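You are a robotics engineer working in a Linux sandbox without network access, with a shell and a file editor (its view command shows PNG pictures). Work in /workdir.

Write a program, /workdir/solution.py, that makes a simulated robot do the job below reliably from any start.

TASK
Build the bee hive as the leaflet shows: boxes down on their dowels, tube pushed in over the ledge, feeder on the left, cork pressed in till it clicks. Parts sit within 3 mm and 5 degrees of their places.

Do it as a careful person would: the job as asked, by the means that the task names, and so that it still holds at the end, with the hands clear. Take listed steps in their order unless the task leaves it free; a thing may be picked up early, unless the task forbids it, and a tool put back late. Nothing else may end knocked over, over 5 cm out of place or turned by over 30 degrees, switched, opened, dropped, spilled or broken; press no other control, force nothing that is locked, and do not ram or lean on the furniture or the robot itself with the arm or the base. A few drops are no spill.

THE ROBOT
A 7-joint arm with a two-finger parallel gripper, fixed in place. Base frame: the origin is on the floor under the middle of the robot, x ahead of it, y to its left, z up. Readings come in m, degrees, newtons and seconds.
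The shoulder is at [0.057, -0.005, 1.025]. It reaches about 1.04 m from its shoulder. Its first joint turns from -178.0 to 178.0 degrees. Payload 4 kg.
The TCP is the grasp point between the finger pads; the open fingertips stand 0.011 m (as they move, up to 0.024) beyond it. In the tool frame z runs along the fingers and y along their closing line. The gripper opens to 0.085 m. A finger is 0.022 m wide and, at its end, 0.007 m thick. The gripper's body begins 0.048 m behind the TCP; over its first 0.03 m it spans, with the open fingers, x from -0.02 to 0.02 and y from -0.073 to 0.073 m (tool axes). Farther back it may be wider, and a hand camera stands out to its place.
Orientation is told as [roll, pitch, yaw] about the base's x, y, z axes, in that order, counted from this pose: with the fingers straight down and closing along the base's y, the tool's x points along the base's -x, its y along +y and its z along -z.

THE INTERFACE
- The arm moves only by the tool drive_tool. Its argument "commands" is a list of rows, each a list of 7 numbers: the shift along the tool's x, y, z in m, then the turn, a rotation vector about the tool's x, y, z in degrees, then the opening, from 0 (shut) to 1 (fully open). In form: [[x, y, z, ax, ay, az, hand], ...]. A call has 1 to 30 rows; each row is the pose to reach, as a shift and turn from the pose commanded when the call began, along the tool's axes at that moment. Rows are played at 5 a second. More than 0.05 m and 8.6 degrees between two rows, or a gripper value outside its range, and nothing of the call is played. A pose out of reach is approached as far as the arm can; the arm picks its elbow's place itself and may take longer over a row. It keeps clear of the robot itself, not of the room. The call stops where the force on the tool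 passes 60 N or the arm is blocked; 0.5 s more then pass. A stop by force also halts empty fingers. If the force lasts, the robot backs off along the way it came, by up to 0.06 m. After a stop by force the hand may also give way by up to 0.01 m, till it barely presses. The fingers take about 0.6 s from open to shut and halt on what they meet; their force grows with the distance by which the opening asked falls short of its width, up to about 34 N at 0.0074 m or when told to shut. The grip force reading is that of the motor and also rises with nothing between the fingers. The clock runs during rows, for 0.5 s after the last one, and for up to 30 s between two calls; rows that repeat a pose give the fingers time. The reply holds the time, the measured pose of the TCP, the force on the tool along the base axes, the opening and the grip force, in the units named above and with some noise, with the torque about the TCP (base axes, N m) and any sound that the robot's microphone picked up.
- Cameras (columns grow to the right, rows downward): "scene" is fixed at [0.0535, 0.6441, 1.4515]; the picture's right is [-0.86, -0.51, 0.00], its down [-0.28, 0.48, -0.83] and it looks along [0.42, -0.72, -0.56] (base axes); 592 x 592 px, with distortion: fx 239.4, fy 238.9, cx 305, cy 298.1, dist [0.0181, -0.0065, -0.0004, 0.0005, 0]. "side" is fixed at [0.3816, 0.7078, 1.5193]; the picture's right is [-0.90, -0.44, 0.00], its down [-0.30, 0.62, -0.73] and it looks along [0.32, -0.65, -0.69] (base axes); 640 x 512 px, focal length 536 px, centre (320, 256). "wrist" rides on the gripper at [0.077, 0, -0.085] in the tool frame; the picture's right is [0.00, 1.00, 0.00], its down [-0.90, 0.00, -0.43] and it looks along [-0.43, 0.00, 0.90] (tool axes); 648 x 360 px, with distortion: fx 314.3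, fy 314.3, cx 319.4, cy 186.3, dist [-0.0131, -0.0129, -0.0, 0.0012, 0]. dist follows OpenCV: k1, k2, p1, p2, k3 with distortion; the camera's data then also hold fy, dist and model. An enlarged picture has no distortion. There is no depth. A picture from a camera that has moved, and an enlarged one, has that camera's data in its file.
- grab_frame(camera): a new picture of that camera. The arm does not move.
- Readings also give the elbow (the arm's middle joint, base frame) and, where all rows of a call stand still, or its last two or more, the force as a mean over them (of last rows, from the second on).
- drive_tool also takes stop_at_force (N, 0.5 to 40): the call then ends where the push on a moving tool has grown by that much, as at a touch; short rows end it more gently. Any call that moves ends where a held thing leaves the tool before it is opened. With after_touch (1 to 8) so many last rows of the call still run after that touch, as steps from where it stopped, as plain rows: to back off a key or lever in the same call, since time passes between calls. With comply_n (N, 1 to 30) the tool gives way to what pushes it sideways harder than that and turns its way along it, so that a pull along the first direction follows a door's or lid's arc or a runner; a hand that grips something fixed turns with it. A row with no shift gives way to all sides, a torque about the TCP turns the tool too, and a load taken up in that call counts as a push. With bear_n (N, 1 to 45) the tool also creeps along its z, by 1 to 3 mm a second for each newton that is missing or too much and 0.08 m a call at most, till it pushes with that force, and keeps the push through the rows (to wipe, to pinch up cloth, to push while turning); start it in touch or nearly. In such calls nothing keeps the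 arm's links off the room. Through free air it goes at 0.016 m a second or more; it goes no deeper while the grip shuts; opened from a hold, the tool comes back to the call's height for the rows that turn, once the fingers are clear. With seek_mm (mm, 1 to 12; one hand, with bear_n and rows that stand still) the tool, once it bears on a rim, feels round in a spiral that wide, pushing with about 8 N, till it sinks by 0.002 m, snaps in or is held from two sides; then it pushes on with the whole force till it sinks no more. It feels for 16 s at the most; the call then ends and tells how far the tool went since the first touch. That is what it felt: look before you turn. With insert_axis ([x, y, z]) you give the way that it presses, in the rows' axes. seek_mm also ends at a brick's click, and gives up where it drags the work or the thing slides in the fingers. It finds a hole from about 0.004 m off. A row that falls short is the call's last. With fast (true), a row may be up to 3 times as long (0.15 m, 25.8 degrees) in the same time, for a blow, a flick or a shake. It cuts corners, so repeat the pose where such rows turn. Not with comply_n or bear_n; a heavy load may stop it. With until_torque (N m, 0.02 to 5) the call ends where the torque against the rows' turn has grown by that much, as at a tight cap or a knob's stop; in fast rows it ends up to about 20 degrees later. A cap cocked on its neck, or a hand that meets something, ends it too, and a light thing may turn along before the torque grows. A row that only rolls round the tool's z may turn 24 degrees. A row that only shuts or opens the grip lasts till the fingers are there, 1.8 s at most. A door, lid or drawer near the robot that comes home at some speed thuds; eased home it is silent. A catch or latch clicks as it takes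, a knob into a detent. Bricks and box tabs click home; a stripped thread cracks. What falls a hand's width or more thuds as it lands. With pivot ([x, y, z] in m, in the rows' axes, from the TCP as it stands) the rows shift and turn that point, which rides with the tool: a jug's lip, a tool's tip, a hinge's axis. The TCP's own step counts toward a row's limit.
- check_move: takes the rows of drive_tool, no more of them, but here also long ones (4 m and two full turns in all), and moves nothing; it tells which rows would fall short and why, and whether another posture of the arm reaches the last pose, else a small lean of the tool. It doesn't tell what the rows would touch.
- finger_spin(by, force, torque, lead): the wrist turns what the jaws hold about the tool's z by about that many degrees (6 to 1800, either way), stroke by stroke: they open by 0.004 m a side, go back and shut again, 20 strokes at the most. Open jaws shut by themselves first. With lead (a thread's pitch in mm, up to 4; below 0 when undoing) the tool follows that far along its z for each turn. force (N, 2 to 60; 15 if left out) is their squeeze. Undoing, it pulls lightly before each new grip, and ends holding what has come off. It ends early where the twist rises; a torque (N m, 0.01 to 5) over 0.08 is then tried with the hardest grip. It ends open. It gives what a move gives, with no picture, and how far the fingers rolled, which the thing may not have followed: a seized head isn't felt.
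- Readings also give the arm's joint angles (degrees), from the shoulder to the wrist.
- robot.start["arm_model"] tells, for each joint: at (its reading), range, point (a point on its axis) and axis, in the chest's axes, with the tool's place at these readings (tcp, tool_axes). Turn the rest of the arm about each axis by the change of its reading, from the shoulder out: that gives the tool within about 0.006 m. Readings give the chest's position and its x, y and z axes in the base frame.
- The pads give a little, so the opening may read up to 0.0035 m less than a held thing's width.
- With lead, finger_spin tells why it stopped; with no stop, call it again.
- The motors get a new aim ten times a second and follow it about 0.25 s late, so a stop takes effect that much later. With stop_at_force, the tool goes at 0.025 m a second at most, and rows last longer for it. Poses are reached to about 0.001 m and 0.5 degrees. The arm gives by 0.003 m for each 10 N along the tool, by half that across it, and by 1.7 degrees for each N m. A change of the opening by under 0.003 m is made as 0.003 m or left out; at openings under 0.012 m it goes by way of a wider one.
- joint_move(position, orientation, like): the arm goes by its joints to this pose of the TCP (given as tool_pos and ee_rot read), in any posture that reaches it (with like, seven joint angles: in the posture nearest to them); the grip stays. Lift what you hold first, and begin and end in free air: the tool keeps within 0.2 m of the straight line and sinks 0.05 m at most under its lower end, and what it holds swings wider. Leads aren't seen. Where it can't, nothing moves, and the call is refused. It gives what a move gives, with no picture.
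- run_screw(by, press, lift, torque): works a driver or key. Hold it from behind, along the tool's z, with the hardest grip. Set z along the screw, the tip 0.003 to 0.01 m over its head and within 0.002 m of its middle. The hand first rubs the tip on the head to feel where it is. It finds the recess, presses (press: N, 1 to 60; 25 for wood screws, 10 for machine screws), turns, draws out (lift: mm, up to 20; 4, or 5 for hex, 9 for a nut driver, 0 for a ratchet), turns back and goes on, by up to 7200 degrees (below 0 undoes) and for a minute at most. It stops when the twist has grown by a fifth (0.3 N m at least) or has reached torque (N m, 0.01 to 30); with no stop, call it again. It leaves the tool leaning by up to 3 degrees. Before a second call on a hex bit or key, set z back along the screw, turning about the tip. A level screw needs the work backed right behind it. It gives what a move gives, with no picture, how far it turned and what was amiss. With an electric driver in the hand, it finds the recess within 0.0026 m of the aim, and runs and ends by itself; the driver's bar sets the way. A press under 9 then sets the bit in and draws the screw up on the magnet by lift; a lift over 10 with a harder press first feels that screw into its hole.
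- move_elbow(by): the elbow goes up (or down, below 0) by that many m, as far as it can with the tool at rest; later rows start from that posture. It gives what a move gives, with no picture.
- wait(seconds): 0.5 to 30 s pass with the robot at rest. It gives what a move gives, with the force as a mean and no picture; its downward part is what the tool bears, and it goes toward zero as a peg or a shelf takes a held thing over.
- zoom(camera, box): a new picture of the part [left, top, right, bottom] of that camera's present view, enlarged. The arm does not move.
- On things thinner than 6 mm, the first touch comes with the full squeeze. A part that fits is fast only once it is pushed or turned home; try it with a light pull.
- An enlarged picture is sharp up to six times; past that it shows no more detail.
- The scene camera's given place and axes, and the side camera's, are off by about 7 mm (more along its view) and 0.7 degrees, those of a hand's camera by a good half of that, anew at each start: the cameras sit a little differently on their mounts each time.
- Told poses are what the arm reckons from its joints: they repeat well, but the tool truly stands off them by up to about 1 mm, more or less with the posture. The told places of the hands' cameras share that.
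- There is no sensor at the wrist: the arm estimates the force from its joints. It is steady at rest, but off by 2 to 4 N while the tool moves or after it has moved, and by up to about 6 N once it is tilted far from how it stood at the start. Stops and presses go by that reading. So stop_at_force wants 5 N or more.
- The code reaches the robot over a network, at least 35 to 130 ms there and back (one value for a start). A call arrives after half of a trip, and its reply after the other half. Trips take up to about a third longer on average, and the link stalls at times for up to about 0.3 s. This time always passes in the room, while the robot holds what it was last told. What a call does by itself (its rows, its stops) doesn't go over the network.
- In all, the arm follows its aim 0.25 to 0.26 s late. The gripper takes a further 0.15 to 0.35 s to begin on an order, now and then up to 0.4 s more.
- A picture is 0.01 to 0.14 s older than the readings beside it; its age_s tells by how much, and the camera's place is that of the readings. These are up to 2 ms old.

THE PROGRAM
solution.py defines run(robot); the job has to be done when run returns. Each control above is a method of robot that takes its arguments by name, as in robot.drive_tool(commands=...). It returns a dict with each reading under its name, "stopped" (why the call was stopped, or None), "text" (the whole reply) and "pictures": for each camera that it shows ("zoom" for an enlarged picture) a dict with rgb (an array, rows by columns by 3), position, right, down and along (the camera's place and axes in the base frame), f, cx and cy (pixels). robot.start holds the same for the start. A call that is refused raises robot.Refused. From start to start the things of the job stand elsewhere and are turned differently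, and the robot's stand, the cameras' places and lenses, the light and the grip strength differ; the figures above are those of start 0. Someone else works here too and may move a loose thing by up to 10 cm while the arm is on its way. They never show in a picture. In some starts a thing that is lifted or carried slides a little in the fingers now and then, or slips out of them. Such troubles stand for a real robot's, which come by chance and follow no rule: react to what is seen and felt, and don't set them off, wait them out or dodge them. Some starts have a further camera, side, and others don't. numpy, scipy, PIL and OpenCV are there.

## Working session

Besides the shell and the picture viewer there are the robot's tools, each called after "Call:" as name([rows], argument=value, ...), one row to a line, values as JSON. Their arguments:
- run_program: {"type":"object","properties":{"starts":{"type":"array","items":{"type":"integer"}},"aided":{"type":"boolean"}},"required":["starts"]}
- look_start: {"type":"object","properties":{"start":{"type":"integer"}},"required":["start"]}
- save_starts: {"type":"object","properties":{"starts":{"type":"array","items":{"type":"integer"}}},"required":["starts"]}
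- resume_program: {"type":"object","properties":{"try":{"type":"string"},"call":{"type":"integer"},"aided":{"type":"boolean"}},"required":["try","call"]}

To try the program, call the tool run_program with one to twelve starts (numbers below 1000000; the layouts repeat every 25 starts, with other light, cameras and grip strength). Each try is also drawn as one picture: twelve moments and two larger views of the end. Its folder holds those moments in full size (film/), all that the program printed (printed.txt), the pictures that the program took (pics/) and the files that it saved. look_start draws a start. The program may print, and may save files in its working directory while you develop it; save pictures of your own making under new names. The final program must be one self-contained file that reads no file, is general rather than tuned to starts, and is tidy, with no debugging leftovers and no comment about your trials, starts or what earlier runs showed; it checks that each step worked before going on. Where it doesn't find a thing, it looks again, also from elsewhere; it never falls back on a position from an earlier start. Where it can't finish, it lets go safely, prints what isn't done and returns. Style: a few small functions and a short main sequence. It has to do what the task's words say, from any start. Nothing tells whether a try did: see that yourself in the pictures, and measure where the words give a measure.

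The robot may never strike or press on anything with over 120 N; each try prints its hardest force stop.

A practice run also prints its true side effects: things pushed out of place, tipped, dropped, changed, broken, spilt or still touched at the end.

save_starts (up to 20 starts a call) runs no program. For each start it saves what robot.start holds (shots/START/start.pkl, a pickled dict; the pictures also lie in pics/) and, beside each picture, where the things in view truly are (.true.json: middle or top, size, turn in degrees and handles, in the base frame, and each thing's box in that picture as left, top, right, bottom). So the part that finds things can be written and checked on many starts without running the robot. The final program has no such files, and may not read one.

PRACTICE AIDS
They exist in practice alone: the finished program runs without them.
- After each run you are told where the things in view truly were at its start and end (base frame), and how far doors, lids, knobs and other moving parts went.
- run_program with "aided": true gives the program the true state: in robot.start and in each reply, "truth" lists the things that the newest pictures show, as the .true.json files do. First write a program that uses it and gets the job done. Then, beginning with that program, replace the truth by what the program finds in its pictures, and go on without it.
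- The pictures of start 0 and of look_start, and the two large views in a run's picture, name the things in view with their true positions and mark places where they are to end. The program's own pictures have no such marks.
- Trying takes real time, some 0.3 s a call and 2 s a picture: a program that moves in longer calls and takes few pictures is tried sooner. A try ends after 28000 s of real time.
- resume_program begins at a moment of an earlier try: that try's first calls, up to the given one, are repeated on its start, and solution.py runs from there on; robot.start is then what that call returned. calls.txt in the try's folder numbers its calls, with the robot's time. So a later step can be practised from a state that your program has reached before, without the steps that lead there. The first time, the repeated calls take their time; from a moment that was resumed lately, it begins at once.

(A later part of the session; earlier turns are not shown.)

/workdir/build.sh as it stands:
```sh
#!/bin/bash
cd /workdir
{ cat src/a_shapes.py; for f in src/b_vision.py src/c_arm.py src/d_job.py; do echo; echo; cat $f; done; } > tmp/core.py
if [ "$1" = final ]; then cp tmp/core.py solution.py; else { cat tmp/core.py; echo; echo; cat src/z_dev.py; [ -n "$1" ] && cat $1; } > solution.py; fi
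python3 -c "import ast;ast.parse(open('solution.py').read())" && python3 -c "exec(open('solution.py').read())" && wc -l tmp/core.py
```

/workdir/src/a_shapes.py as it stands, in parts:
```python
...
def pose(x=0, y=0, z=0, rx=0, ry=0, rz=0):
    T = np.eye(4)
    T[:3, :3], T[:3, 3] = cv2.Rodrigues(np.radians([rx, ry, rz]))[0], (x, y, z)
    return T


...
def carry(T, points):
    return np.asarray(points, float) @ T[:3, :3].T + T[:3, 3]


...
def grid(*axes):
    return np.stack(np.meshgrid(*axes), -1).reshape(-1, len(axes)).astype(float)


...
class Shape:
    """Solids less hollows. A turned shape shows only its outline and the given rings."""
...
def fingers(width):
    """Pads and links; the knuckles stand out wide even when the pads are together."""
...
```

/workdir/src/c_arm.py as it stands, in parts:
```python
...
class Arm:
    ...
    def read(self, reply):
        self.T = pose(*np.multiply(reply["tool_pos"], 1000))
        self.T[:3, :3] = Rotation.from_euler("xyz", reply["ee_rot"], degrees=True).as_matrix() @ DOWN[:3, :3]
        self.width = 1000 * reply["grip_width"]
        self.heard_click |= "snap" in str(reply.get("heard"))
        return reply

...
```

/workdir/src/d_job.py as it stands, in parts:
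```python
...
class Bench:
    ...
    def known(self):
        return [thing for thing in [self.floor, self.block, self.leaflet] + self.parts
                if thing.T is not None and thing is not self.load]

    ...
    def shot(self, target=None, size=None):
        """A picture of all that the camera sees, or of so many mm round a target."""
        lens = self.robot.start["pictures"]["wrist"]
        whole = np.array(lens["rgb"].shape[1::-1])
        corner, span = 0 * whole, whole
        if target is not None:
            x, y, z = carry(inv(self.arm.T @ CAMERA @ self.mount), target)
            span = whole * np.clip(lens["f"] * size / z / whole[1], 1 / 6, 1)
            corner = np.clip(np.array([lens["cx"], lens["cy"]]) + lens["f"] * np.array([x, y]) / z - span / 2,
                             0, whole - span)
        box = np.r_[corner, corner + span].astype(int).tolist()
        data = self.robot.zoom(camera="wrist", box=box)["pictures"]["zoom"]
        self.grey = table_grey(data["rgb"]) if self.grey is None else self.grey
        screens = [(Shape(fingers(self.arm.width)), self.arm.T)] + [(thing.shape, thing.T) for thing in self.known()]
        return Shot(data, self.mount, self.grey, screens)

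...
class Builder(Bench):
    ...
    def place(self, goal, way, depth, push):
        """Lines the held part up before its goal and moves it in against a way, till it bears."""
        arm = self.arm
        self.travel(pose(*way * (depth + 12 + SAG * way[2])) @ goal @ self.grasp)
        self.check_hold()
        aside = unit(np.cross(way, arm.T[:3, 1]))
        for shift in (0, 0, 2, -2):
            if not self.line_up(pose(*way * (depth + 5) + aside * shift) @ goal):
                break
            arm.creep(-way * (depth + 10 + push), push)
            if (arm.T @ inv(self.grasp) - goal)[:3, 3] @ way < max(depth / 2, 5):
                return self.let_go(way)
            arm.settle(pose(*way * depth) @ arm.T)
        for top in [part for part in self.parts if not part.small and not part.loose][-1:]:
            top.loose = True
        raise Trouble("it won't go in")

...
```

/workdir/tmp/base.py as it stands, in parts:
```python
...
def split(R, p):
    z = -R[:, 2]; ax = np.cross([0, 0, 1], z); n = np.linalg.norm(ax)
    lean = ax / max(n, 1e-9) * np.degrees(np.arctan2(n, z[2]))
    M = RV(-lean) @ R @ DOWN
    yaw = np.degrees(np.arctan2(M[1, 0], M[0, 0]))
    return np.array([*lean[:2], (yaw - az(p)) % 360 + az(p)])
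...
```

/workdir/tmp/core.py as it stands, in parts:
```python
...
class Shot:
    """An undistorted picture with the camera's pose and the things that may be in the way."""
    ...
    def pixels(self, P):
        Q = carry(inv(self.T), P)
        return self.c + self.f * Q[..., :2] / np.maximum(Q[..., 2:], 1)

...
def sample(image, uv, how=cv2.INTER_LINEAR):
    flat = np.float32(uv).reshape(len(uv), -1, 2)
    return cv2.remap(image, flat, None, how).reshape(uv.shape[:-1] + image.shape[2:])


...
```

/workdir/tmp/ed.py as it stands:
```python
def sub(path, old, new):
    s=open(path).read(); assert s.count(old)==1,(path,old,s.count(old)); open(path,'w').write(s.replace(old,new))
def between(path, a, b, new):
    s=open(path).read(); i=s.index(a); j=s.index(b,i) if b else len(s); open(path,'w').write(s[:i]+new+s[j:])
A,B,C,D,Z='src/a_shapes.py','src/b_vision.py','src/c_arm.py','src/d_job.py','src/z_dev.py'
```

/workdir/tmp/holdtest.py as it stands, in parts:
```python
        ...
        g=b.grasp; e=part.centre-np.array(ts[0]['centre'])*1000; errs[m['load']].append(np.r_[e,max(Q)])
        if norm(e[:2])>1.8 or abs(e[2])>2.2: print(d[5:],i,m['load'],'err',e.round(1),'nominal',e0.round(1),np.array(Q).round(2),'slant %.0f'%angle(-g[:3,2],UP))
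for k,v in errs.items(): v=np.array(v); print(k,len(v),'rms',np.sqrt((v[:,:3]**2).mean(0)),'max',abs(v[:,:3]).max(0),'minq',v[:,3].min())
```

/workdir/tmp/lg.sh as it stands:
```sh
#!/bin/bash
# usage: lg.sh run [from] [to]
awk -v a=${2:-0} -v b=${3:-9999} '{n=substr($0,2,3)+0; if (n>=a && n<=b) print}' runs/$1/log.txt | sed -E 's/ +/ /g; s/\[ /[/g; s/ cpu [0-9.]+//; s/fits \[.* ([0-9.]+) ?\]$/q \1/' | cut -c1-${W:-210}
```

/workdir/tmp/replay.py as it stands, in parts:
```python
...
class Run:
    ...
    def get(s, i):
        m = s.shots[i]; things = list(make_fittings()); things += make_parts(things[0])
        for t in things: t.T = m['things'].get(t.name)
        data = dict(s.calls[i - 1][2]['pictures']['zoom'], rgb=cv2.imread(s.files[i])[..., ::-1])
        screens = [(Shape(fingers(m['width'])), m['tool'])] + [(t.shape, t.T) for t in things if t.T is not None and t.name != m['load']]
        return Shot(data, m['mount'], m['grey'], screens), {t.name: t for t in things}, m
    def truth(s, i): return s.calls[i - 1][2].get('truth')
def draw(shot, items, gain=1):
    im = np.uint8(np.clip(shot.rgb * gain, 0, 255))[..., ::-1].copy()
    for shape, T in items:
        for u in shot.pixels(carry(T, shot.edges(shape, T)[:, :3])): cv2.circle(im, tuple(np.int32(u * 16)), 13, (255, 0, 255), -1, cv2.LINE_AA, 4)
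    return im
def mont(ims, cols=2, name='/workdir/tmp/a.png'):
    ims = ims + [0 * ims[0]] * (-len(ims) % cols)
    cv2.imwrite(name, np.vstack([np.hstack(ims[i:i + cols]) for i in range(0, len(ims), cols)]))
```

Call:
run_program(starts=[2,10,11,14,15,16,18,19,21,22,23,24], aided=true)

```text
start 2: the program ran to its end; ended at 720 s after 377 calls; force stops 0; side effects: none; picture: runs/019_start2/film.png
truly, at the start (base frame, m): blue nest box middle [0.522, 0.223, 0.77], turned -92.0 degrees; green brood box middle [0.709, 0.208, 0.77], turned -86.0 degrees; yellow honey box middle [0.534, -0.199, 0.763], turned -83.0 degrees; yellow honey box middle [0.804, -0.171, 0.763], turned -140.0 degrees; red hive lid middle [0.604, -0.384, 0.759], turned -178.0 degrees; syrup feeder middle [0.784, 0.342, 0.77], turned 57.0 degrees; bamboo entrance tube middle [0.564, 0.343, 0.75], turned -105.0 degrees; cork middle [0.646, 0.445, 0.755], turned -118.0 degrees; feeder block middle [0.67, 0.33, 0.751], turned -90.0 degrees
truly, at the end (base frame, m): blue nest box middle [0.62, -0.01, 0.8], turned -90.0 degrees; green brood box middle [0.62, -0.01, 0.85], turned -90.0 degrees; yellow honey box middle [0.621, -0.01, 0.928], turned -90.0 degrees; yellow honey box middle [0.62, -0.01, 0.893], turned -90.0 degrees; red hive lid middle [0.621, -0.01, 0.959], turned -90.0 degrees; syrup feeder middle [0.622, 0.025, 0.974], turned -32.0 degrees; bamboo entrance tube middle [0.55, -0.011, 0.795], turned -87.0 degrees; cork middle [0.621, -0.046, 0.963], turned -81.0 degrees
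cork: it won't go in
cork: it won't go in
The hive is built.
built 8 calls 377 time 720.0 cpu 162

start 10: the program ran to its end; ended at 614 s after 311 calls; force stops 0; side effects: none; picture: runs/019_start10/film.png
truly, at the start (base frame, m): blue nest box middle [0.529, 0.316, 0.77], turned 82.0 degrees; green brood box middle [0.706, 0.347, 0.77], turned -90.0 degrees; yellow honey box middle [0.561, -0.071, 0.763], turned -163.0 degrees; yellow honey box middle [0.769, 0.02, 0.763], turned 159.0 degrees; red hive lid middle [0.657, -0.361, 0.759], turned -38.0 degrees; syrup feeder middle [0.722, 0.56, 0.77], turned 12.0 degrees; bamboo entrance tube middle [0.48, 0.459, 0.75], turned -104.0 degrees; cork middle [0.61, 0.517, 0.755], turned -102.0 degrees
truly, at the end (base frame, m): blue nest box middle [0.62, 0.139, 0.8], turned -90.0 degrees; green brood box middle [0.62, 0.14, 0.85], turned -90.0 degrees; yellow honey box middle [0.621, 0.14, 0.928], turned -90.0 degrees; yellow honey box middle [0.621, 0.14, 0.893], turned -90.0 degrees; red hive lid middle [0.62, 0.14, 0.959], turned -90.0 degrees; syrup feeder middle [0.621, 0.177, 0.974], turned 30.0 degrees; bamboo entrance tube middle [0.549, 0.139, 0.795], turned -87.0 degrees; cork middle [0.62, 0.104, 0.963], turned -66.0 degrees
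upper honey box: it won't go in
The hive is built.
built 8 calls 311 time 614.0 cpu 157

start 11: the program ran to its end; ended at 542 s after 283 calls; force stops 0; side effects: none; picture: runs/019_start11/film.png
truly, at the start (base frame, m): blue nest box middle [0.53, 0.258, 0.77], turned -91.0 degrees; green brood box middle [0.788, 0.187, 0.77], turned -65.0 degrees; yellow honey box middle [0.539, -0.176, 0.763], turned -176.0 degrees; yellow honey box middle [0.86, -0.123, 0.763], turned 119.0 degrees; red hive lid middle [0.589, -0.397, 0.759], turned -94.0 degrees; syrup feeder middle [0.638, 0.324, 0.77], turned 104.0 degrees; bamboo entrance tube middle [0.535, 0.361, 0.75], turned -85.0 degrees; cork middle [0.634, 0.471, 0.755], turned 157.0 degrees
truly, at the end (base frame, m): blue nest box middle [0.621, 0.04, 0.8], turned -90.0 degrees; green brood box middle [0.621, 0.04, 0.85], turned 90.0 degrees; yellow honey box middle [0.62, 0.04, 0.928], turned -90.0 degrees; yellow honey box middle [0.62, 0.04, 0.893], turned 90.0 degrees; red hive lid middle [0.621, 0.039, 0.959], turned -90.0 degrees; syrup feeder middle [0.621, 0.075, 0.974], turned 134.0 degrees; bamboo entrance tube middle [0.55, 0.04, 0.795], turned -90.0 degrees; cork middle [0.621, 0.003, 0.963], turned 166.0 degrees
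The hive is built.
built 8 calls 283 time 542.2 cpu 149

start 14: the program ran to its end; ended at 688 s after 350 calls; force stops 0; side effects: none; picture: runs/019_start14/film.png
truly, at the start (base frame, m): blue nest box middle [0.471, 0.216, 0.77], turned -91.0 degrees; green brood box middle [0.746, 0.129, 0.77], turned -93.0 degrees; yellow honey box middle [0.464, -0.2, 0.763], turned -93.0 degrees; yellow honey box middle [0.694, -0.157, 0.763], turned 178.0 degrees; red hive lid middle [0.629, -0.443, 0.759], turned 98.0 degrees; syrup feeder middle [0.543, 0.357, 0.77], turned -3.0 degrees; bamboo entrance tube middle [0.482, 0.429, 0.75], turned -120.0 degrees; cork middle [0.611, 0.504, 0.755], turned 152.0 degrees
truly, at the end (base frame, m): blue nest box middle [0.57, 0.04, 0.8], turned -90.0 degrees; green brood box middle [0.57, 0.04, 0.85], turned -90.0 degrees; yellow honey box middle [0.57, 0.04, 0.928], turned -90.0 degrees; yellow honey box middle [0.57, 0.04, 0.893], turned -90.0 degrees; red hive lid middle [0.57, 0.041, 0.959], turned -90.0 degrees; syrup feeder middle [0.571, 0.077, 0.974], turned 42.0 degrees; bamboo entrance tube middle [0.499, 0.039, 0.795], turned 89.0 degrees; cork middle [0.57, 0.005, 0.963], turned 159.0 degrees
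entrance tube: it has been moved
entrance tube: it is not where it was
The hive is built.
built 8 calls 350 time 688.1 cpu 189

start 15: the program ran to its end; ended at 573 s after 298 calls; force stops 0; side effects: none; picture: runs/019_start15/film.png
truly, at the start (base frame, m): blue nest box middle [0.527, 0.225, 0.77], turned -100.0 degrees; green brood box middle [0.708, 0.242, 0.77], turned -81.0 degrees; yellow honey box middle [0.532, -0.174, 0.763], turned 39.0 degrees; yellow honey box middle [0.778, -0.142, 0.763], turned 20.0 degrees; red hive lid middle [0.595, -0.407, 0.759], turned 170.0 degrees; syrup feeder middle [0.718, 0.481, 0.77], turned -47.0 degrees; bamboo entrance tube middle [0.525, 0.367, 0.75], turned -96.0 degrees; cork middle [0.592, 0.419, 0.755], turned -93.0 degrees
truly, at the end (base frame, m): blue nest box middle [0.62, 0.039, 0.8], turned -90.0 degrees; green brood box middle [0.62, 0.039, 0.85], turned -90.0 degrees; yellow honey box middle [0.621, 0.039, 0.928], turned 90.0 degrees; yellow honey box middle [0.62, 0.039, 0.893], turned 90.0 degrees; red hive lid middle [0.621, 0.039, 0.959], turned -90.0 degrees; syrup feeder middle [0.621, 0.074, 0.974], turned -32.0 degrees; bamboo entrance tube middle [0.55, 0.039, 0.795], turned -89.0 degrees; cork middle [0.621, 0.003, 0.963], turned -65.0 degrees
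lid: the fingers have missed it
lid: it is not where it was
The hive is built.
built 8 calls 298 time 572.9 cpu 166

start 16: the program ran to its end; ended at 536 s after 279 calls; force stops 0; side effects: none; picture: runs/019_start16/film.png
truly, at the start (base frame, m): blue nest box middle [0.481, 0.245, 0.77], turned 175.0 degrees; green brood box middle [0.73, 0.198, 0.77], turned -166.0 degrees; yellow honey box middle [0.502, -0.153, 0.763], turned -8.0 degrees; yellow honey box middle [0.702, -0.118, 0.763], turned 20.0 degrees; red hive lid middle [0.556, -0.371, 0.759], turned 138.0 degrees; syrup feeder middle [0.612, 0.462, 0.77], turned -132.0 degrees; bamboo entrance tube middle [0.439, 0.417, 0.75], turned -111.0 degrees; cork middle [0.542, 0.41, 0.755], turned -155.0 degrees; feeder block middle [0.62, 0.38, 0.751], turned -90.0 degrees
truly, at the end (base frame, m): blue nest box middle [0.57, 0.04, 0.8], turned -90.0 degrees; green brood box middle [0.57, 0.04, 0.85], turned 90.0 degrees; yellow honey box middle [0.57, 0.04, 0.928], turned 90.0 degrees; yellow honey box middle [0.571, 0.04, 0.893], turned 90.0 degrees; red hive lid middle [0.57, 0.04, 0.959], turned -90.0 degrees; syrup feeder middle [0.57, 0.077, 0.974], turned -117.0 degrees; bamboo entrance tube middle [0.5, 0.04, 0.795], turned -87.0 degrees; cork middle [0.57, 0.004, 0.963], turned -131.0 degrees
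The hive is built.
built 8 calls 279 time 535.5 cpu 144

start 18: the program ran to its end; ended at 584 s after 302 calls; force stops 0; side effects: none; picture: runs/019_start18/film.png
truly, at the start (base frame, m): blue nest box middle [0.524, 0.271, 0.77], turned -94.0 degrees; green brood box middle [0.716, 0.289, 0.77], turned -101.0 degrees; yellow honey box middle [0.572, -0.111, 0.763], turned -80.0 degrees; yellow honey box middle [0.856, -0.045, 0.763], turned -61.0 degrees; red hive lid middle [0.6, -0.313, 0.759], turned 77.0 degrees; syrup feeder middle [0.763, 0.44, 0.77], turned 44.0 degrees; bamboo entrance tube middle [0.517, 0.479, 0.75], turned -73.0 degrees; cork middle [0.604, 0.393, 0.755], turned -99.0 degrees
truly, at the end (base frame, m): blue nest box middle [0.62, 0.09, 0.8], turned -90.0 degrees; green brood box middle [0.62, 0.09, 0.85], turned -90.0 degrees; yellow honey box middle [0.62, 0.089, 0.928], turned -90.0 degrees; yellow honey box middle [0.62, 0.09, 0.893], turned -90.0 degrees; red hive lid middle [0.621, 0.09, 0.959], turned -90.0 degrees; syrup feeder middle [0.621, 0.126, 0.974], turned 88.0 degrees; bamboo entrance tube middle [0.549, 0.09, 0.795], turned -87.0 degrees; cork middle [0.621, 0.054, 0.963], turned -73.0 degrees
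The hive is built.
built 8 calls 302 time 583.6 cpu 158

start 19: the program ran to its end; ended at 659 s after 334 calls; force stops 0; side effects: none; picture: runs/019_start19/film.png
truly, at the start (base frame, m): blue nest box middle [0.601, 0.255, 0.77], turned 93.0 degrees; green brood box middle [0.799, 0.224, 0.77], turned 114.0 degrees; yellow honey box middle [0.591, -0.174, 0.763], turned -98.0 degrees; yellow honey box middle [0.796, -0.184, 0.763], turned -73.0 degrees; red hive lid middle [0.659, -0.396, 0.759], turned 11.0 degrees; syrup feeder middle [0.78, 0.468, 0.77], turned 167.0 degrees; bamboo entrance tube middle [0.535, 0.404, 0.75], turned -80.0 degrees; cork middle [0.601, 0.416, 0.755], turned -155.0 degrees
truly, at the end (base frame, m): blue nest box middle [0.67, 0.04, 0.8], turned -90.0 degrees; green brood box middle [0.67, 0.04, 0.85], turned -90.0 degrees; yellow honey box middle [0.67, 0.04, 0.928], turned -90.0 degrees; yellow honey box middle [0.67, 0.04, 0.893], turned -90.0 degrees; red hive lid middle [0.67, 0.04, 0.959], turned -90.0 degrees; syrup feeder middle [0.67, 0.076, 0.974], turned 6.0 degrees; bamboo entrance tube middle [0.599, 0.04, 0.795], turned -87.0 degrees; cork middle [0.67, 0.004, 0.963], turned -135.0 degrees
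feeder: it has been moved
feeder: it is not where it was
The hive is built.
built 8 calls 334 time 658.9 cpu 176

start 21: the program ran to its end; ended at 627 s after 319 calls; force stops 0; side effects: none; picture: runs/019_start21/film.png
truly, at the start (base frame, m): blue nest box middle [0.474, 0.201, 0.77], turned -85.0 degrees; green brood box middle [0.715, 0.153, 0.77], turned 46.0 degrees; yellow honey box middle [0.509, -0.205, 0.763], turned -72.0 degrees; yellow honey box middle [0.789, -0.143, 0.763], turned -45.0 degrees; red hive lid middle [0.558, -0.416, 0.759], turned 88.0 degrees; syrup feeder middle [0.526, 0.32, 0.77], turned 105.0 degrees; bamboo entrance tube middle [0.428, 0.373, 0.75], turned -71.0 degrees; cork middle [0.613, 0.47, 0.755], turned 100.0 degrees
truly, at the end (base frame, m): blue nest box middle [0.57, -0.01, 0.8], turned -90.0 degrees; green brood box middle [0.57, -0.01, 0.85], turned -90.0 degrees; yellow honey box middle [0.571, -0.01, 0.928], turned -90.0 degrees; yellow honey box middle [0.57, -0.01, 0.893], turned -90.0 degrees; red hive lid middle [0.571, -0.01, 0.959], turned -90.0 degrees; syrup feeder middle [0.57, 0.026, 0.974], turned 152.0 degrees; bamboo entrance tube middle [0.5, -0.01, 0.795], turned 89.0 degrees; cork middle [0.571, -0.046, 0.963], turned 70.0 degrees
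entrance tube: it has been moved
entrance tube: it is not where it was
The hive is built.
built 8 calls 319 time 626.6 cpu 168

start 22: the program ran to its end; ended at 561 s after 302 calls; force stops 0; side effects: none; picture: runs/019_start22/film.png
truly, at the start (base frame, m): blue nest box middle [0.53, 0.318, 0.77], turned -92.0 degrees; green brood box middle [0.718, 0.32, 0.77], turned -93.0 degrees; yellow honey box middle [0.557, -0.057, 0.763], turned -97.0 degrees; yellow honey box middle [0.814, -0.047, 0.763], turned -134.0 degrees; red hive lid middle [0.682, -0.265, 0.759], turned -72.0 degrees; syrup feeder middle [0.761, 0.471, 0.77], turned 32.0 degrees; bamboo entrance tube middle [0.514, 0.43, 0.75], turned -90.0 degrees; cork middle [0.546, 0.511, 0.755], turned -41.0 degrees
truly, at the end (base frame, m): blue nest box middle [0.62, 0.14, 0.8], turned -90.0 degrees; green brood box middle [0.62, 0.141, 0.85], turned -90.0 degrees; yellow honey box middle [0.619, 0.14, 0.928], turned -90.0 degrees; yellow honey box middle [0.619, 0.14, 0.893], turned -90.0 degrees; red hive lid middle [0.619, 0.141, 0.959], turned -90.0 degrees; syrup feeder middle [0.618, 0.177, 0.974], turned 63.0 degrees; bamboo entrance tube middle [0.549, 0.139, 0.795], turned -87.0 degrees; cork middle [0.619, 0.105, 0.963], turned -26.0 degrees
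lower honey box: the arm stopped short (stopped in row 4: the held thing left the tool; the commanded pose is now the measured one)
The hive is built.
built 8 calls 302 time 561.0 cpu 158

start 23: the program ran to its end; ended at 534 s after 281 calls; force stops 0; side effects: none; picture: runs/019_start23/film.png
truly, at the start (base frame, m): blue nest box middle [0.547, 0.295, 0.77], turned -87.0 degrees; green brood box middle [0.739, 0.298, 0.77], turned 96.0 degrees; yellow honey box middle [0.577, -0.094, 0.763], turned 139.0 degrees; yellow honey box middle [0.869, -0.073, 0.763], turned 29.0 degrees; red hive lid middle [0.648, -0.322, 0.759], turned -27.0 degrees; syrup feeder middle [0.662, 0.54, 0.77], turned 76.0 degrees; bamboo entrance tube middle [0.565, 0.48, 0.75], turned -101.0 degrees; cork middle [0.568, 0.411, 0.755], turned 11.0 degrees
truly, at the end (base frame, m): blue nest box middle [0.67, 0.09, 0.8], turned -90.0 degrees; green brood box middle [0.671, 0.09, 0.85], turned 90.0 degrees; yellow honey box middle [0.67, 0.089, 0.928], turned 90.0 degrees; yellow honey box middle [0.67, 0.09, 0.893], turned 90.0 degrees; red hive lid middle [0.67, 0.09, 0.959], turned -90.0 degrees; syrup feeder middle [0.671, 0.126, 0.974], turned 105.0 degrees; bamboo entrance tube middle [0.6, 0.09, 0.795], turned -87.0 degrees; cork middle [0.67, 0.054, 0.963], turned 37.0 degrees
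The hive is built.
built 8 calls 281 time 533.9 cpu 146

start 24: the program ran to its end; ended at 519 s after 276 calls; force stops 0; side effects: none; picture: runs/019_start24/film.png
truly, at the start (base frame, m): blue nest box middle [0.632, 0.199, 0.77], turned -8.0 degrees; green brood box middle [0.802, 0.192, 0.77], turned -179.0 degrees; yellow honey box middle [0.627, -0.205, 0.763], turned -104.0 degrees; yellow honey box middle [0.89, -0.127, 0.763], turned -80.0 degrees; red hive lid middle [0.626, -0.429, 0.759], turned -53.0 degrees; syrup feeder middle [0.809, 0.352, 0.77], turned 151.0 degrees; bamboo entrance tube middle [0.546, 0.325, 0.75], turned -92.0 degrees; cork middle [0.612, 0.341, 0.755], turned 45.0 degrees
truly, at the end (base frame, m): blue nest box middle [0.67, -0.01, 0.8], turned -90.0 degrees; green brood box middle [0.67, -0.01, 0.85], turned 90.0 degrees; yellow honey box middle [0.67, -0.01, 0.928], turned -90.0 degrees; yellow honey box middle [0.67, -0.01, 0.893], turned -90.0 degrees; red hive lid middle [0.67, -0.01, 0.959], turned -90.0 degrees; syrup feeder middle [0.67, 0.025, 0.974], turned 165.0 degrees; bamboo entrance tube middle [0.6, -0.01, 0.795], turned -88.0 degrees; cork middle [0.67, -0.046, 0.963], turned -49.0 degrees
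The hive is built.
built 8 calls 276 time 518.6 cpu 140
```

```bash
cd /workdir; W=230 tmp/lg.sh 019_start2 0 999 | grep -v -e recognise -e check_neigh | awk '/cork at/{f=1} f' | cut -c1-190 | head -42
```

```text
[213 419] locate cork at [644.85 445.06 740.56 -0.02 -0. -9.2 ] off goal [26.83 491.85 -205.42 0.19 -0.12 -9.48] err [-1.14 0.06 0.56] yawerr 18.8 tilt 0 q 0.95
[214 419] plan cork final True grasp 21 w25 pick 2.0 [641. 440. 781. 12. -9. 231.] place 23.6 [618. -51. 988. 13. -7. 240.] fits []
[224 440] pick width 24.3 fits [0.84]
[229 452] check_hold change [2.13 -0.36 -3.57 0.02 0.03 0. ] off goal [0.42 1.46 34.97 0.07 0.04 -119.88] w 24.3 err [0.4 1.38 3.67] yawerr -101.6 tilt 0 q 0.52
[231 454] check_hold change [0.37 -0.19 -0.47 0.01 0.04 0. ] off goal [0.11 0.43 17.71 0.1 0.07 -119.88] w 24.3 err [0.06 1.29 4.42] yawerr -101.6 tilt 0 q 0.61
[233 456] check_hold change [0.18 0.14 0. 0.02 0.03 0.01] off goal [0.25 -0.85 17.11 -0.42 0.08 -120.43] w 24.3 err [0.29 1.05 4.82] yawerr -102.1 tilt 1 q 0.58
[235 458] check_hold change [-0.22 -0.09 -0.18 0.01 0.04 0. ] off goal [-0.13 0.24 17.18 0.21 0.06 -119.9 ] w 24.3 err [-0.21 1.08 4.89] yawerr -101.6 tilt 0 q 0.59
[236 463] drive_tool {'stop_at_force': 8} pos [0.6176, -0.0521, 0.9895] F [0.0, 1.4, 1.5] M [-0.11, 0.23, 0.04] w 0.0243 STOP stopped in row 17: touch as the tool got
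[239 466] check_hold change [-0.07 -0.13 0.1 0.02 0.04 0.01] off goal [0.23 0.28 16.77 0.24 0.1 -119.9 ] w 24.3 err [0.15 1.11 4.48] yawerr -101.6 tilt 0 q 0.64
[240 470] drive_tool {'stop_at_force': 8} pos [0.6178, -0.0526, 0.9895] F [0.1, 1.2, 3.5] M [-0.04, 0.14, 0.14] w 0.0243 STOP stopped in row 15: touch as the tool got
[243 473] check_hold change [0.19 0.24 -0.07 0.02 0.03 0.01] off goal [1.43 1.12 17. 0.26 0.15 -119.9 ] w 24.3 err [0.35 0.95 4.7 ] yawerr -101.6 tilt 0 q 0.57
[244 477] drive_tool {'stop_at_force': 8} pos [0.6184, -0.0515, 0.9897] F [1.0, 0.4, 2.2] M [-0.13, 0.25, 0.4] w 0.0243 STOP stopped in row 16: touch as the tool got
[247 480] check_hold change [-0.33 -0.44 0.13 -0. 0.04 -0. ] off goal [-1.14 -1.58 16.96 0.08 0.31 -119.85] w 24.3 err [-0.16 1.23 4.68] yawerr -101.6 tilt 0 q 0.54
[248 482] drive_tool {'stop_at_force': 8} pos [0.6174, -0.0545, 1.0001] F [-0.4, 1.0, 1.5] M [-0.14, 0.08, 0.2] w 0.0243 STOP stopped in row 7: touch as the tool got
[254 497] drive_tool {'stop_at_force': 8} pos [0.6428, 0.4383, 0.7802] F [0.7, 0.3, 3.0] M [-0.16, 0.15, 0.15] w 0.0243 STOP stopped in row 19: touch as the tool got
[261 509] locate lid at [621.63 -11.13 939.89 -0.16 0.14 0.49] off goal [1.64 -0.62 -0.72 -0.16 0.14 0.18] err [0.68 -1.08 -0.11] yawerr 0.5 tilt 0 q 0.88
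[265 517] locate cork at [648.44 442.28 737.06 -0.7 -0.17 0.01] off goal [31.19 489.73 -209.49 -0.54 -0.31 -0.49] err [1.41 -0.54 -2.94] yawerr 30.0 tilt 0 q 0.94
[266 517] plan cork final True grasp 21 w25 pick 1.9 [647. 437. 777. 14. -4. 255.] place 23.6 [619. -52. 988. 13. -7. 240.] fits []
[276 538] pick width 24.8 fits [1.]
[281 548] check_hold change [2.37 -0.44 -4.02 0.02 0.03 0. ] off goal [0.22 1.69 36.3 0.1 0.16 -120.16] w 24.8 err [0.29 0.67 2.28] yawerr -75.7 tilt 1 q 0.52
[283 550] check_hold change [0.55 0.31 -1.31 0.03 0.02 0.01] off goal [0.49 -0.45 18.35 -0.08 -0.44 -120.17] w 24.8 err [-0.5 0.61 4.34] yawerr -75.7 tilt 0 q 0.56
[285 552] check_hold change [0.53 -0.43 -0.15 0.04 0.07 0.01] off goal [0.1 1.2 17.48 0.05 0.23 -119.66] w 24.8 err [0.13 1.12 4.46] yawerr -76.2 tilt 1 q 0.62
[287 554] check_hold change [-0.25 0.02 -0.37 0.06 -0.01 0.01] off goal [-0.52 -0.31 17.76 0.01 0.29 -120.16] w 24.8 err [-0.46 1.6 4.76] yawerr -75.7 tilt 1 q 0.59
[289 556] check_hold change [2.09 0.24 -1.57 0.03 0.01 0.01] off goal [1.49 1.12 18.98 -0.08 -0.26 -120.17] w 24.8 err [1.51 2.16 6.96] yawerr -75.7 tilt 0 q 0.64
[294 569] drive_tool {'stop_at_force': 8} pos [0.6461, 0.4328, 0.7781] F [-0.2, 1.8, 1.0] M [-0.3, -0.1, -0.04] w 0.0248 STOP stopped in row 16: touch as the tool got
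[301 581] locate lid at [621.66 -11.09 939.84 -0.15 0.13 0.49] off goal [1.66 -0.58 -0.76 -0.15 0.13 0.19] err [0.7 -1.04 -0.16] yawerr 0.5 tilt 0 q 0.9
[305 589] locate cork at [646.16 438.96 740.57 -0.02 0. 9.39] off goal [28.85 486.34 -206.04 0.12 -0.14 8.89] err [-0.82 -0.03 0.57] yawerr 37.4 tilt 0 q 0.97
[306 589] plan cork final True grasp 21 w25 pick 2.0 [641. 436. 781. 6. -14. 204.] place 23.6 [619. -52. 988. 13. -7. 240.] fits []
[316 610] pick width 24.3 fits [0.85]
[321 620] check_hold change [0.08 0.7 0.38 0.02 0.03 0.01] off goal [1.65 -0.35 30.78 -0.13 0.03 -119.77] w 24.3 err [0.76 -1.29 -0.29] yawerr -129.3 tilt 1 q 0.78
[323 622] check_hold change [-0.07 0.52 -0.14 0.01 0.01 0. ] off goal [-0.68 0.03 17.6 -0.12 0.04 -120.27] w 24.3 err [0.4 -0.97 0.53] yawerr -128.8 tilt 1 q 0.82
[325 624] check_hold change [-0.02 -0.02 0.64 0.02 0.01 0. ] off goal [0.86 0.22 17.02 0.31 0.05 -119.83] w 24.3 err [0.86 -0.82 -0.05] yawerr -128.3 tilt 1 q 0.86
[327 626] check_hold change [0.03 -0.19 -0.3 0.02 0.02 0.01] off goal [-0.37 -0.16 16.9 0.22 0.03 -119.82] w 24.3 err [0.64 -1.2 -0.17] yawerr -128.3 tilt 1 q 0.84
[328 631] drive_tool {'stop_at_force': 8} pos [0.6182, -0.0519, 0.9901] F [0.8, 1.3, 1.9] M [-0.3, 0.08, 0.1] w 0.0243 STOP stopped in row 21: touch as the tool got
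[334 641] locate cork at [621.82 -46.22 948.33 -0.18 0.13 0.49] off goal [-0.16 0.85 0.39 -0.03 -0. 0. ] err [0.88 -0.17 -0.67] yawerr -8.5 tilt 0 q 1.
[339 653] drive_tool {'stop_at_force': 34} pos [0.6223, -0.0462, 1.0017] F [1.3, 0.4, 2.7] M [-0.06, 0.3, 0.24] w 0.0 STOP heard: snap | stopped in row 20: touch as the tool got
[345 662] locate cork at [621.7 -46.84 947.11 -0.16 0.13 0.49] off goal [-0.28 0.23 -0.83 -0.01 -0. 0. ] err [0.76 -0.8 -0.89] yawerr -8.5 tilt 0 q 1.
[349 669] locate feeder at [784.02 340.8 740.8 0. -0.03 -0.04] off goal [165.86 314.99 -201.75 0.15 -0.17 -0.53] err [0.02 -1.2 0.8 ] yawerr -147.0 tilt 0 q 0.89
[350 669] plan feeder final True grasp 0 w34 pick 6.4 [780. 338. 793. 7. -13. 210.] place 2.6 [619. 29. 996. -13. -7. 121.] fits []
[360 689] pick width 33.3 fits [0.94]
[365 697] check_hold change [-0.27 0.25 2.78 0.08 -0.34 0.02] off goal [0.18 0.35 33.05 0.09 -0.57 119.93] w 33.3 err [-0.42 0.22 -0.2 ] yawerr 62.4 tilt 1 q 0.65
[367 700] check_hold change [0.38 -0.32 -0.46 0.16 -0.21 0.04] off goal [-0.04 -0.21 21.01 0.31 0.03 120.45] w 33.3 err [-0.45 -0.2 0.76] yawerr 62.9 tilt 0 q 0.63
```

```bash
cd /workdir; W=230 tmp/lg.sh 019_start10 0 999 | grep -v -e recognise -e check_neigh | awk '/upper honey box at/{f=1} /lid at/{exit} f' | cut -c1-190 | head -32; echo;  W=230 tmp/lg.sh 019_start15 0 999 | grep -v -e recognise -e check_neigh | awk '/lid at/{f=1} f' | cut -c1-190 | head -8
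```

```text
[149 301] locate upper honey box at [560.07 -70.29 739.81 0.02 -0. 107.51] off goal [-59.62 -210.8 -165.3 0.02 -0. 107.5 ] err [-0.93 0.7 -0.19] yawerr -179.5 tilt 0 q 0.89
[150 301] plan upper honey box final True grasp 0 w20 pick 0.1 [503. -88. 774. 0. 0. 108.] place 0.0 [620. 81. 939. -0. 0. 180.] fits []
[159 326] pick width 20.0 fits [0.83]
[164 332] check_hold change [-0.29 0.31 20.03 -1.74 -5.62 0.99] off goal [1.35 -2.6 11.6 7.52 2.97 178.2 ] w 20.4 err [-0.04 0.66 -0.39] yawerr -179.7 tilt 5 q 0.87
[166 336] check_hold change [1.03 -0.82 -0.37 -3.22 -4.99 1.53] off goal [0.29 -0.62 11.99 7.82 4.72 177.78] w 21.1 err [-1.01 0.08 -0.03] yawerr 179.9 tilt 6 q 0.91
[168 338] check_hold change [0.98 0.02 0.33 -3.61 -4.75 1.65] off goal [-0.36 -1.2 11.14 7.09 5.02 177.77] w 22.4 err [-0.85 0.58 0.14] yawerr 179.9 tilt 6 q 0.92
[170 342] check_hold change [1.15 -1.29 -1.02 -4.76 -3.89 1.22] off goal [-0.81 -1.35 11.33 6.67 6.79 177.64] w 23.7 err [-0.39 0.88 0.3 ] yawerr 179.7 tilt 6 q 0.89
[172 345] check_hold change [0.78 -0.39 0.57 -4.84 -4.16 1.02] off goal [-0.82 -2.02 10.87 6.13 7.19 178.09] w 24.4 err [-0.54 0.32 -0.15] yawerr -179.8 tilt 6 q 0.89
[177 358] drive_tool {'stop_at_force': 8} pos [0.4939, -0.0812, 0.7947] F [-1.0, 1.7, -0.6] M [-0.24, -0.04, 0.17] w 0.0211 STOP stopped in row 17: touch as the tool got
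[184 369] locate lower honey box at [619.61 139.59 869.72 0.07 -0.34 -179.93] off goal [-0.05 -0.92 -0.39 0.07 -0.34 -179.93] err [-0.41 0.68 -0.28] yawerr -179.9 tilt 0 q 0.9
[187 373] locate upper honey box at [558.58 -64.25 739.69 0.02 0.02 114.63] off goal [-61.1 -204.76 -165.42 0.02 0.02 114.62] err [-0.41 0.75 -0.31] yawerr 179.6 tilt 0 q 0.92
[188 373] plan upper honey box final True grasp 0 w20 pick 0.1 [613. -39. 773. -0. 0. 115.] place 0.0 [620. 201. 939. -0. 0. 180.] fits []
[197 398] pick width 20.0 fits [0.93]
[201 404] check_hold change [0.37 0.03 5.56 -0.47 -1.25 -0.04] off goal [0.33 -0.29 25.74 -0.27 1.15 -0.17] w 20.0 err [-0.54 0.33 0.85] yawerr -0.2 tilt 1 q 0.79
[203 407] check_hold change [-0.13 -0.25 -0.1 0.07 -0.06 -0.01] off goal [-0.59 -0.51 16.67 -0.2 0.3 0.14] w 20.0 err [-0.8 0.08 0.78] yawerr 0.1 tilt 1 q 0.78
[205 410] check_hold change [0.11 -0.08 -0.08 -0.1 0.04 -0.03] off goal [0.27 0.22 15.85 -0.3 0.27 0.17] w 20.0 err [0.04 0.85 0.96] yawerr 0.2 tilt 1 q 0.75
[206 416] drive_tool {'stop_at_force': 8} pos [0.6201, 0.2004, 0.944] F [0.0, 0.7, 0.4] M [0.03, -0.1, 0.15] w 0.02 STOP stopped in row 23: touch as the tool got
[212 425] locate upper honey box at [620.66 140.47 904.57 -0.2 -0.09 -0.07] off goal [1. -0.05 -0.54 -0.2 -0.09 -0.07] err [-0.37 0.55 -0.43] yawerr -0.1 tilt 0 q 0.91

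[182 336] locate lid at [593.56 -408.11 740.36 -0.06 0.02 -99.93] off goal [-24.84 -446.55 -200.34 -0.06 0.02 -99.82] err [-1.42 -1.11 0.36] yawerr 0.1 tilt 0 q 0.93
[183 336] plan lid final True grasp 0 w16 pick 0.1 [594. -408. 787. -0. 0. 80.] place 0.0 [619. 38. 987. 0. 0. 180.] fits []
[192 362] pick TROUBLE the fingers have missed it fits [0.87]
[197 369] locate TROUBLE it is not where it was q 0.39
[204 397] locate lid at [603.71 -496.57 740.1 -0.06 0.01 -97.95] off goal [-14.53 -534.99 -200.6 -0.06 0.01 -97.85] err [-2.28 -0.56 0.1 ] yawerr 0.0 tilt 0 q 0.93
[205 397] plan lid final True grasp 0 w16 pick 2.5 [604. -493. 789. -16. 2. 82.] place 2.3 [616. 38. 989. -0. -16. 180.] fits []
[214 425] pick width 16.0 fits [0.86]
[219 433] check_hold change [-1.1 -0.35 0.21 -0.02 -0.7 0.13] off goal [-1.53 0.08 30.66 -0.07 0.9 -0.35] w 16.0 err [-1.04 -0.51 1.37] yawerr -0.5 tilt 1 q 0.95
```

```bash
cd /workdir; python3 - <<'E'
exec(open('tmp/replay.py').read())
r=Run('runs/019_start2')
ims=[]
for i in (229,233,321):
    shot,th,m=r.get(i); p=th['cork']; T=m['tool']@inv(m['grasp'])
    t=[t for t in r.truth(i) if t['name']=='cork'][0]
    Tt=pose(*(np.array(t['centre'])*1000-carry(T,p.shape.middle)))@T
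    crop=lambda im: cv2.resize(im[70:310,200:440],None,fx=2,fy=2,interpolation=cv2.INTER_CUBIC)
    ims+= [crop(draw(shot,[],1.5)),crop(draw(shot,[(p.shape,T)],1.5)),crop(cv2.resize(cv2.imread('runs/019_start2/v%03d_check_hold.jpg'%i),None,fx=1,fy=1))]
    print(t)
mont(ims,3)
E
```

```text
{'name': 'cork', 'centre': [0.621, -0.046, 0.994], 'size': [0.025, 0.025, 0.03], 'yaw': -108.0, 'tilt': 0, 'foot_top_z': [0.979, 1.009]}
{'name': 'cork', 'centre': [0.621, -0.048, 0.975], 'size': [0.025, 0.025, 0.03], 'yaw': -108.0, 'tilt': 1, 'foot_top_z': [0.96, 0.99]}
{'name': 'cork', 'centre': [0.623, -0.046, 0.994], 'size': [0.025, 0.025, 0.03], 'yaw': -80.0, 'tilt': 1, 'foot_top_z': [0.978, 1.009]}
```

View /workdir/tmp/a.png

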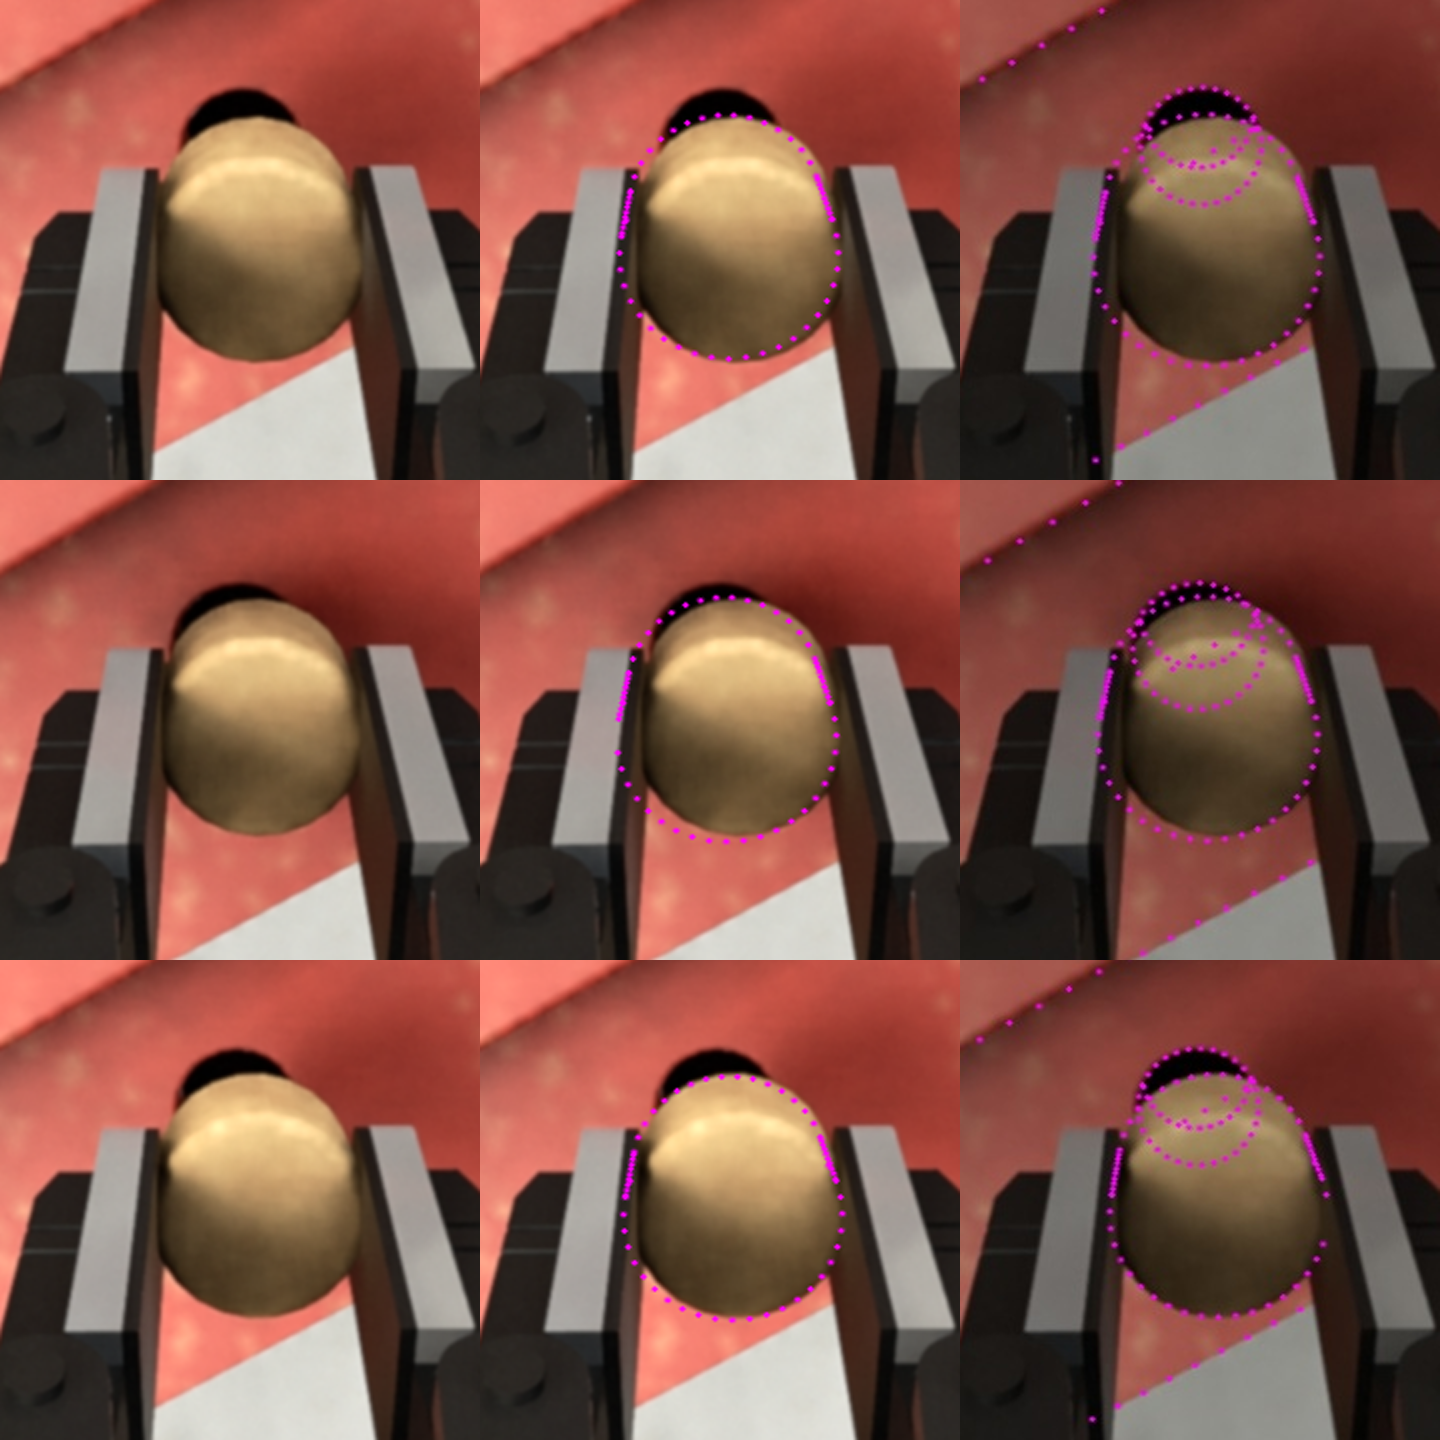

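```bash
cd /workdir; for w in 0 5 7; do sed -i "s/Shape(fingers(m\['width'\][^)]*))/Shape(fingers(m['width'] - $w))/" tmp/replay.py; sed 's/if norm(e\[:2\])>1.8 or abs(e\[2\])>2.2/if norm(e[:2])>2.4 or abs(e[2])>3/' tmp/holdtest.py > tmp/t2.py; echo "== $w"; OMP_NUM_THREADS=1 python3 tmp/t2.py runs/019_* runs/017_start[2-9]* | tail -9 | cut -c1-150; done
```

```text
== 0
019_start2 243 cork err [0.3 0.9 4.7] nominal [ 0.2  0.2 -0.3] [0.57 0.57 0.57 0.57] slant 15
019_start2 247 cork err [-0.2  1.2  4.7] nominal [ 0.2  0.2 -0.3] [0.49 0.52 0.54 0.54] slant 15
019_start2 283 cork err [-0.5  0.6  4.3] nominal [ 0.  -0.6 -2.2] [0.52 0.56 0.56 0.55] slant 15
019_start2 285 cork err [0.1 1.1 4.5] nominal [ 0.  -0.6 -2.2] [0.59 0.59 0.61 0.62] slant 15
019_start2 287 cork err [-0.5  1.6  4.8] nominal [ 0.  -0.6 -2.2] [0.59 0.49 0.54 0.59] slant 15
019_start2 289 cork err [1.5 2.2 7. ] nominal [ 0.  -0.6 -2.2] [0.56 0.61 0.61 0.64] slant 15
entrance tube 56 rms [0.99 0.66 0.85] max [2.54 1.56 2.15] minq 0.7105263157894737
cork 71 rms [0.59 0.81 2.17] max [1.87 2.16 6.96] minq 0.5166666666666667
feeder 63 rms [0.81 0.96 1.1 ] max [1.9  2.13 2.58] minq 0.5196850393700787
== 5
017_start7 400 feeder err [-2.  -1.5 -1.9] nominal [-1.2 -0.4 -0.3] [0.72 0.73 0.73 0.72] slant 15
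entrance tube 56 rms [0.79 0.63 1.05] max [1.76 1.33 2.27] minq 0.7777777777777778
cork 71 rms [0.7  0.75 1.11] max [1.88 1.65 2.75] minq 0.7692307692307693
feeder 63 rms [0.85 1.08 1.13] max [2.   2.22 2.59] minq 0.5733333333333334
== 7
019_start21 298 feeder err [ 2.  -1.4 -0.2] nominal [-0.   0.5  0.9] [0.76 0.79 0.77 0.76] slant 0
017_start7 400 feeder err [-1.9 -1.6 -1.9] nominal [-1.2 -0.4 -0.3] [0.71 0.71 0.71 0.71] slant 15
entrance tube 56 rms [0.79 0.63 1.05] max [1.78 1.33 2.26] minq 0.7735849056603774
cork 71 rms [0.72 0.75 1.16] max [1.86 1.65 2.86] minq 0.7714285714285715
feeder 63 rms [0.88 1.1  1.21] max [1.99 2.22 2.61] minq 0.6153846153846154
```

```bash
cd /workdir; sed -i "s/Shape(fingers(m\['width'\][^)]*))/Shape(fingers(m['width'] - 6))/" tmp/replay.py; W=200 tmp/lg.sh 019_start2 262 265; python3 - <<'E'
import glob,re
# how often does a loose part on the table get located with a z off by >1.5 mm
for f in sorted(glob.glob('/workdir/runs/01[79]_*/log.txt')):
    for l in open(f):
        m=re.search(r'locate (.*) at \[(.*?)\] off goal \[(.*?)\] err \[(.*?)\]',l)
        if m:
            at=[float(x) for x in m[2].split()]; e=[float(x) for x in m[4].split()]
            if at[2]<765 and (abs(e[2])>2.2 or max(abs(e[0]),abs(e[1]))>2.4): print(f.split('/')[3],l[:11],m[1],at,e,l.split('fits')[1].strip())
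E
```

```text
[265 517] recognise cork [646. 444.] level 741 0.82
[265 517] locate cork at [648.44 442.28 737.06 -0.7 -0.17 0.01] off goal [31.19 489.73 -209.49 -0.54 -0.31 -0.49] err [1.41 -0.54 -2.94] yawerr 30.0 tilt 0 q 0.94
019_start2 [265   517] cork [648.44, 442.28, 737.06, -0.7, -0.17, 0.01] [1.41, -0.54, -2.94] [0.94 0.94 0.94] cpu 2.1
019_start22 [ 44    97] nest box [527.51, 317.76, 740.75, 0.0, 0.04, -2.6] [-2.47, -0.24, 1.25] [0.98 0.98 0.99] cpu 41.4
```

```bash
cd /workdir; python3 - <<'E'
exec(open('tmp/ed.py').read())
sub(D,"screens = [(Shape(fingers(self.arm.width)), self.arm.T)] + [(thing.shape, thing.T) for thing in self.known()]\n        return Shot(data, self.mount, self.grey, screens)",
"hand = Shape(fingers(self.arm.width - 6)), self.arm.T     # narrower, so that the pads' edges are left out\n        return Shot(data, self.mount, self.grey, [hand] + [(thing.shape, thing.T) for thing in self.known()])")
sub(D,"< max(depth / 2, 5):","< max(depth / 2, 7):")
E
./build.sh; python3 - <<'E'
exec(open('/workdir/tmp/replay.py').read())
ims=[]
for d in sorted(glob.glob('runs/01[79]_*')):
    r=Run(d); best_=None
    for i in sorted(r.shots)[:30]:
        m=r.shots[i]; L=r.shots[max(r.shots)]['things']['leaflet']
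        if L is None: continue
        dat=r.calls[i-1][2]['pictures']['zoom']
        s=Shot(dict(dat,rgb=np.zeros((360,648,3),np.uint8)),m['mount'],np.ones(3),[])
        uv=s.pixels(carry(L,grid(np.linspace(-210,210,8),np.linspace(0,297,8),[0])))
        f=((uv>0)&(uv<[648,360])).all(1).mean()
        if best_ is None or f>best_[0]: best_=(f,i,L)
    if best_ is None: print(d,'no leaflet'); continue
    s=r.get(best_[1])[0]; L=best_[2]
    P=grid(np.arange(-210,210,1.2),np.arange(297,0,-1.2),[0]).reshape(248,-1,3)
    ims.append(np.uint8(np.clip(sample(s.rgb,s.pixels(carry(L,P))),0,255))[...,::-1])
mont(ims,5)
E
```

```text
1047 tmp/core.py
```

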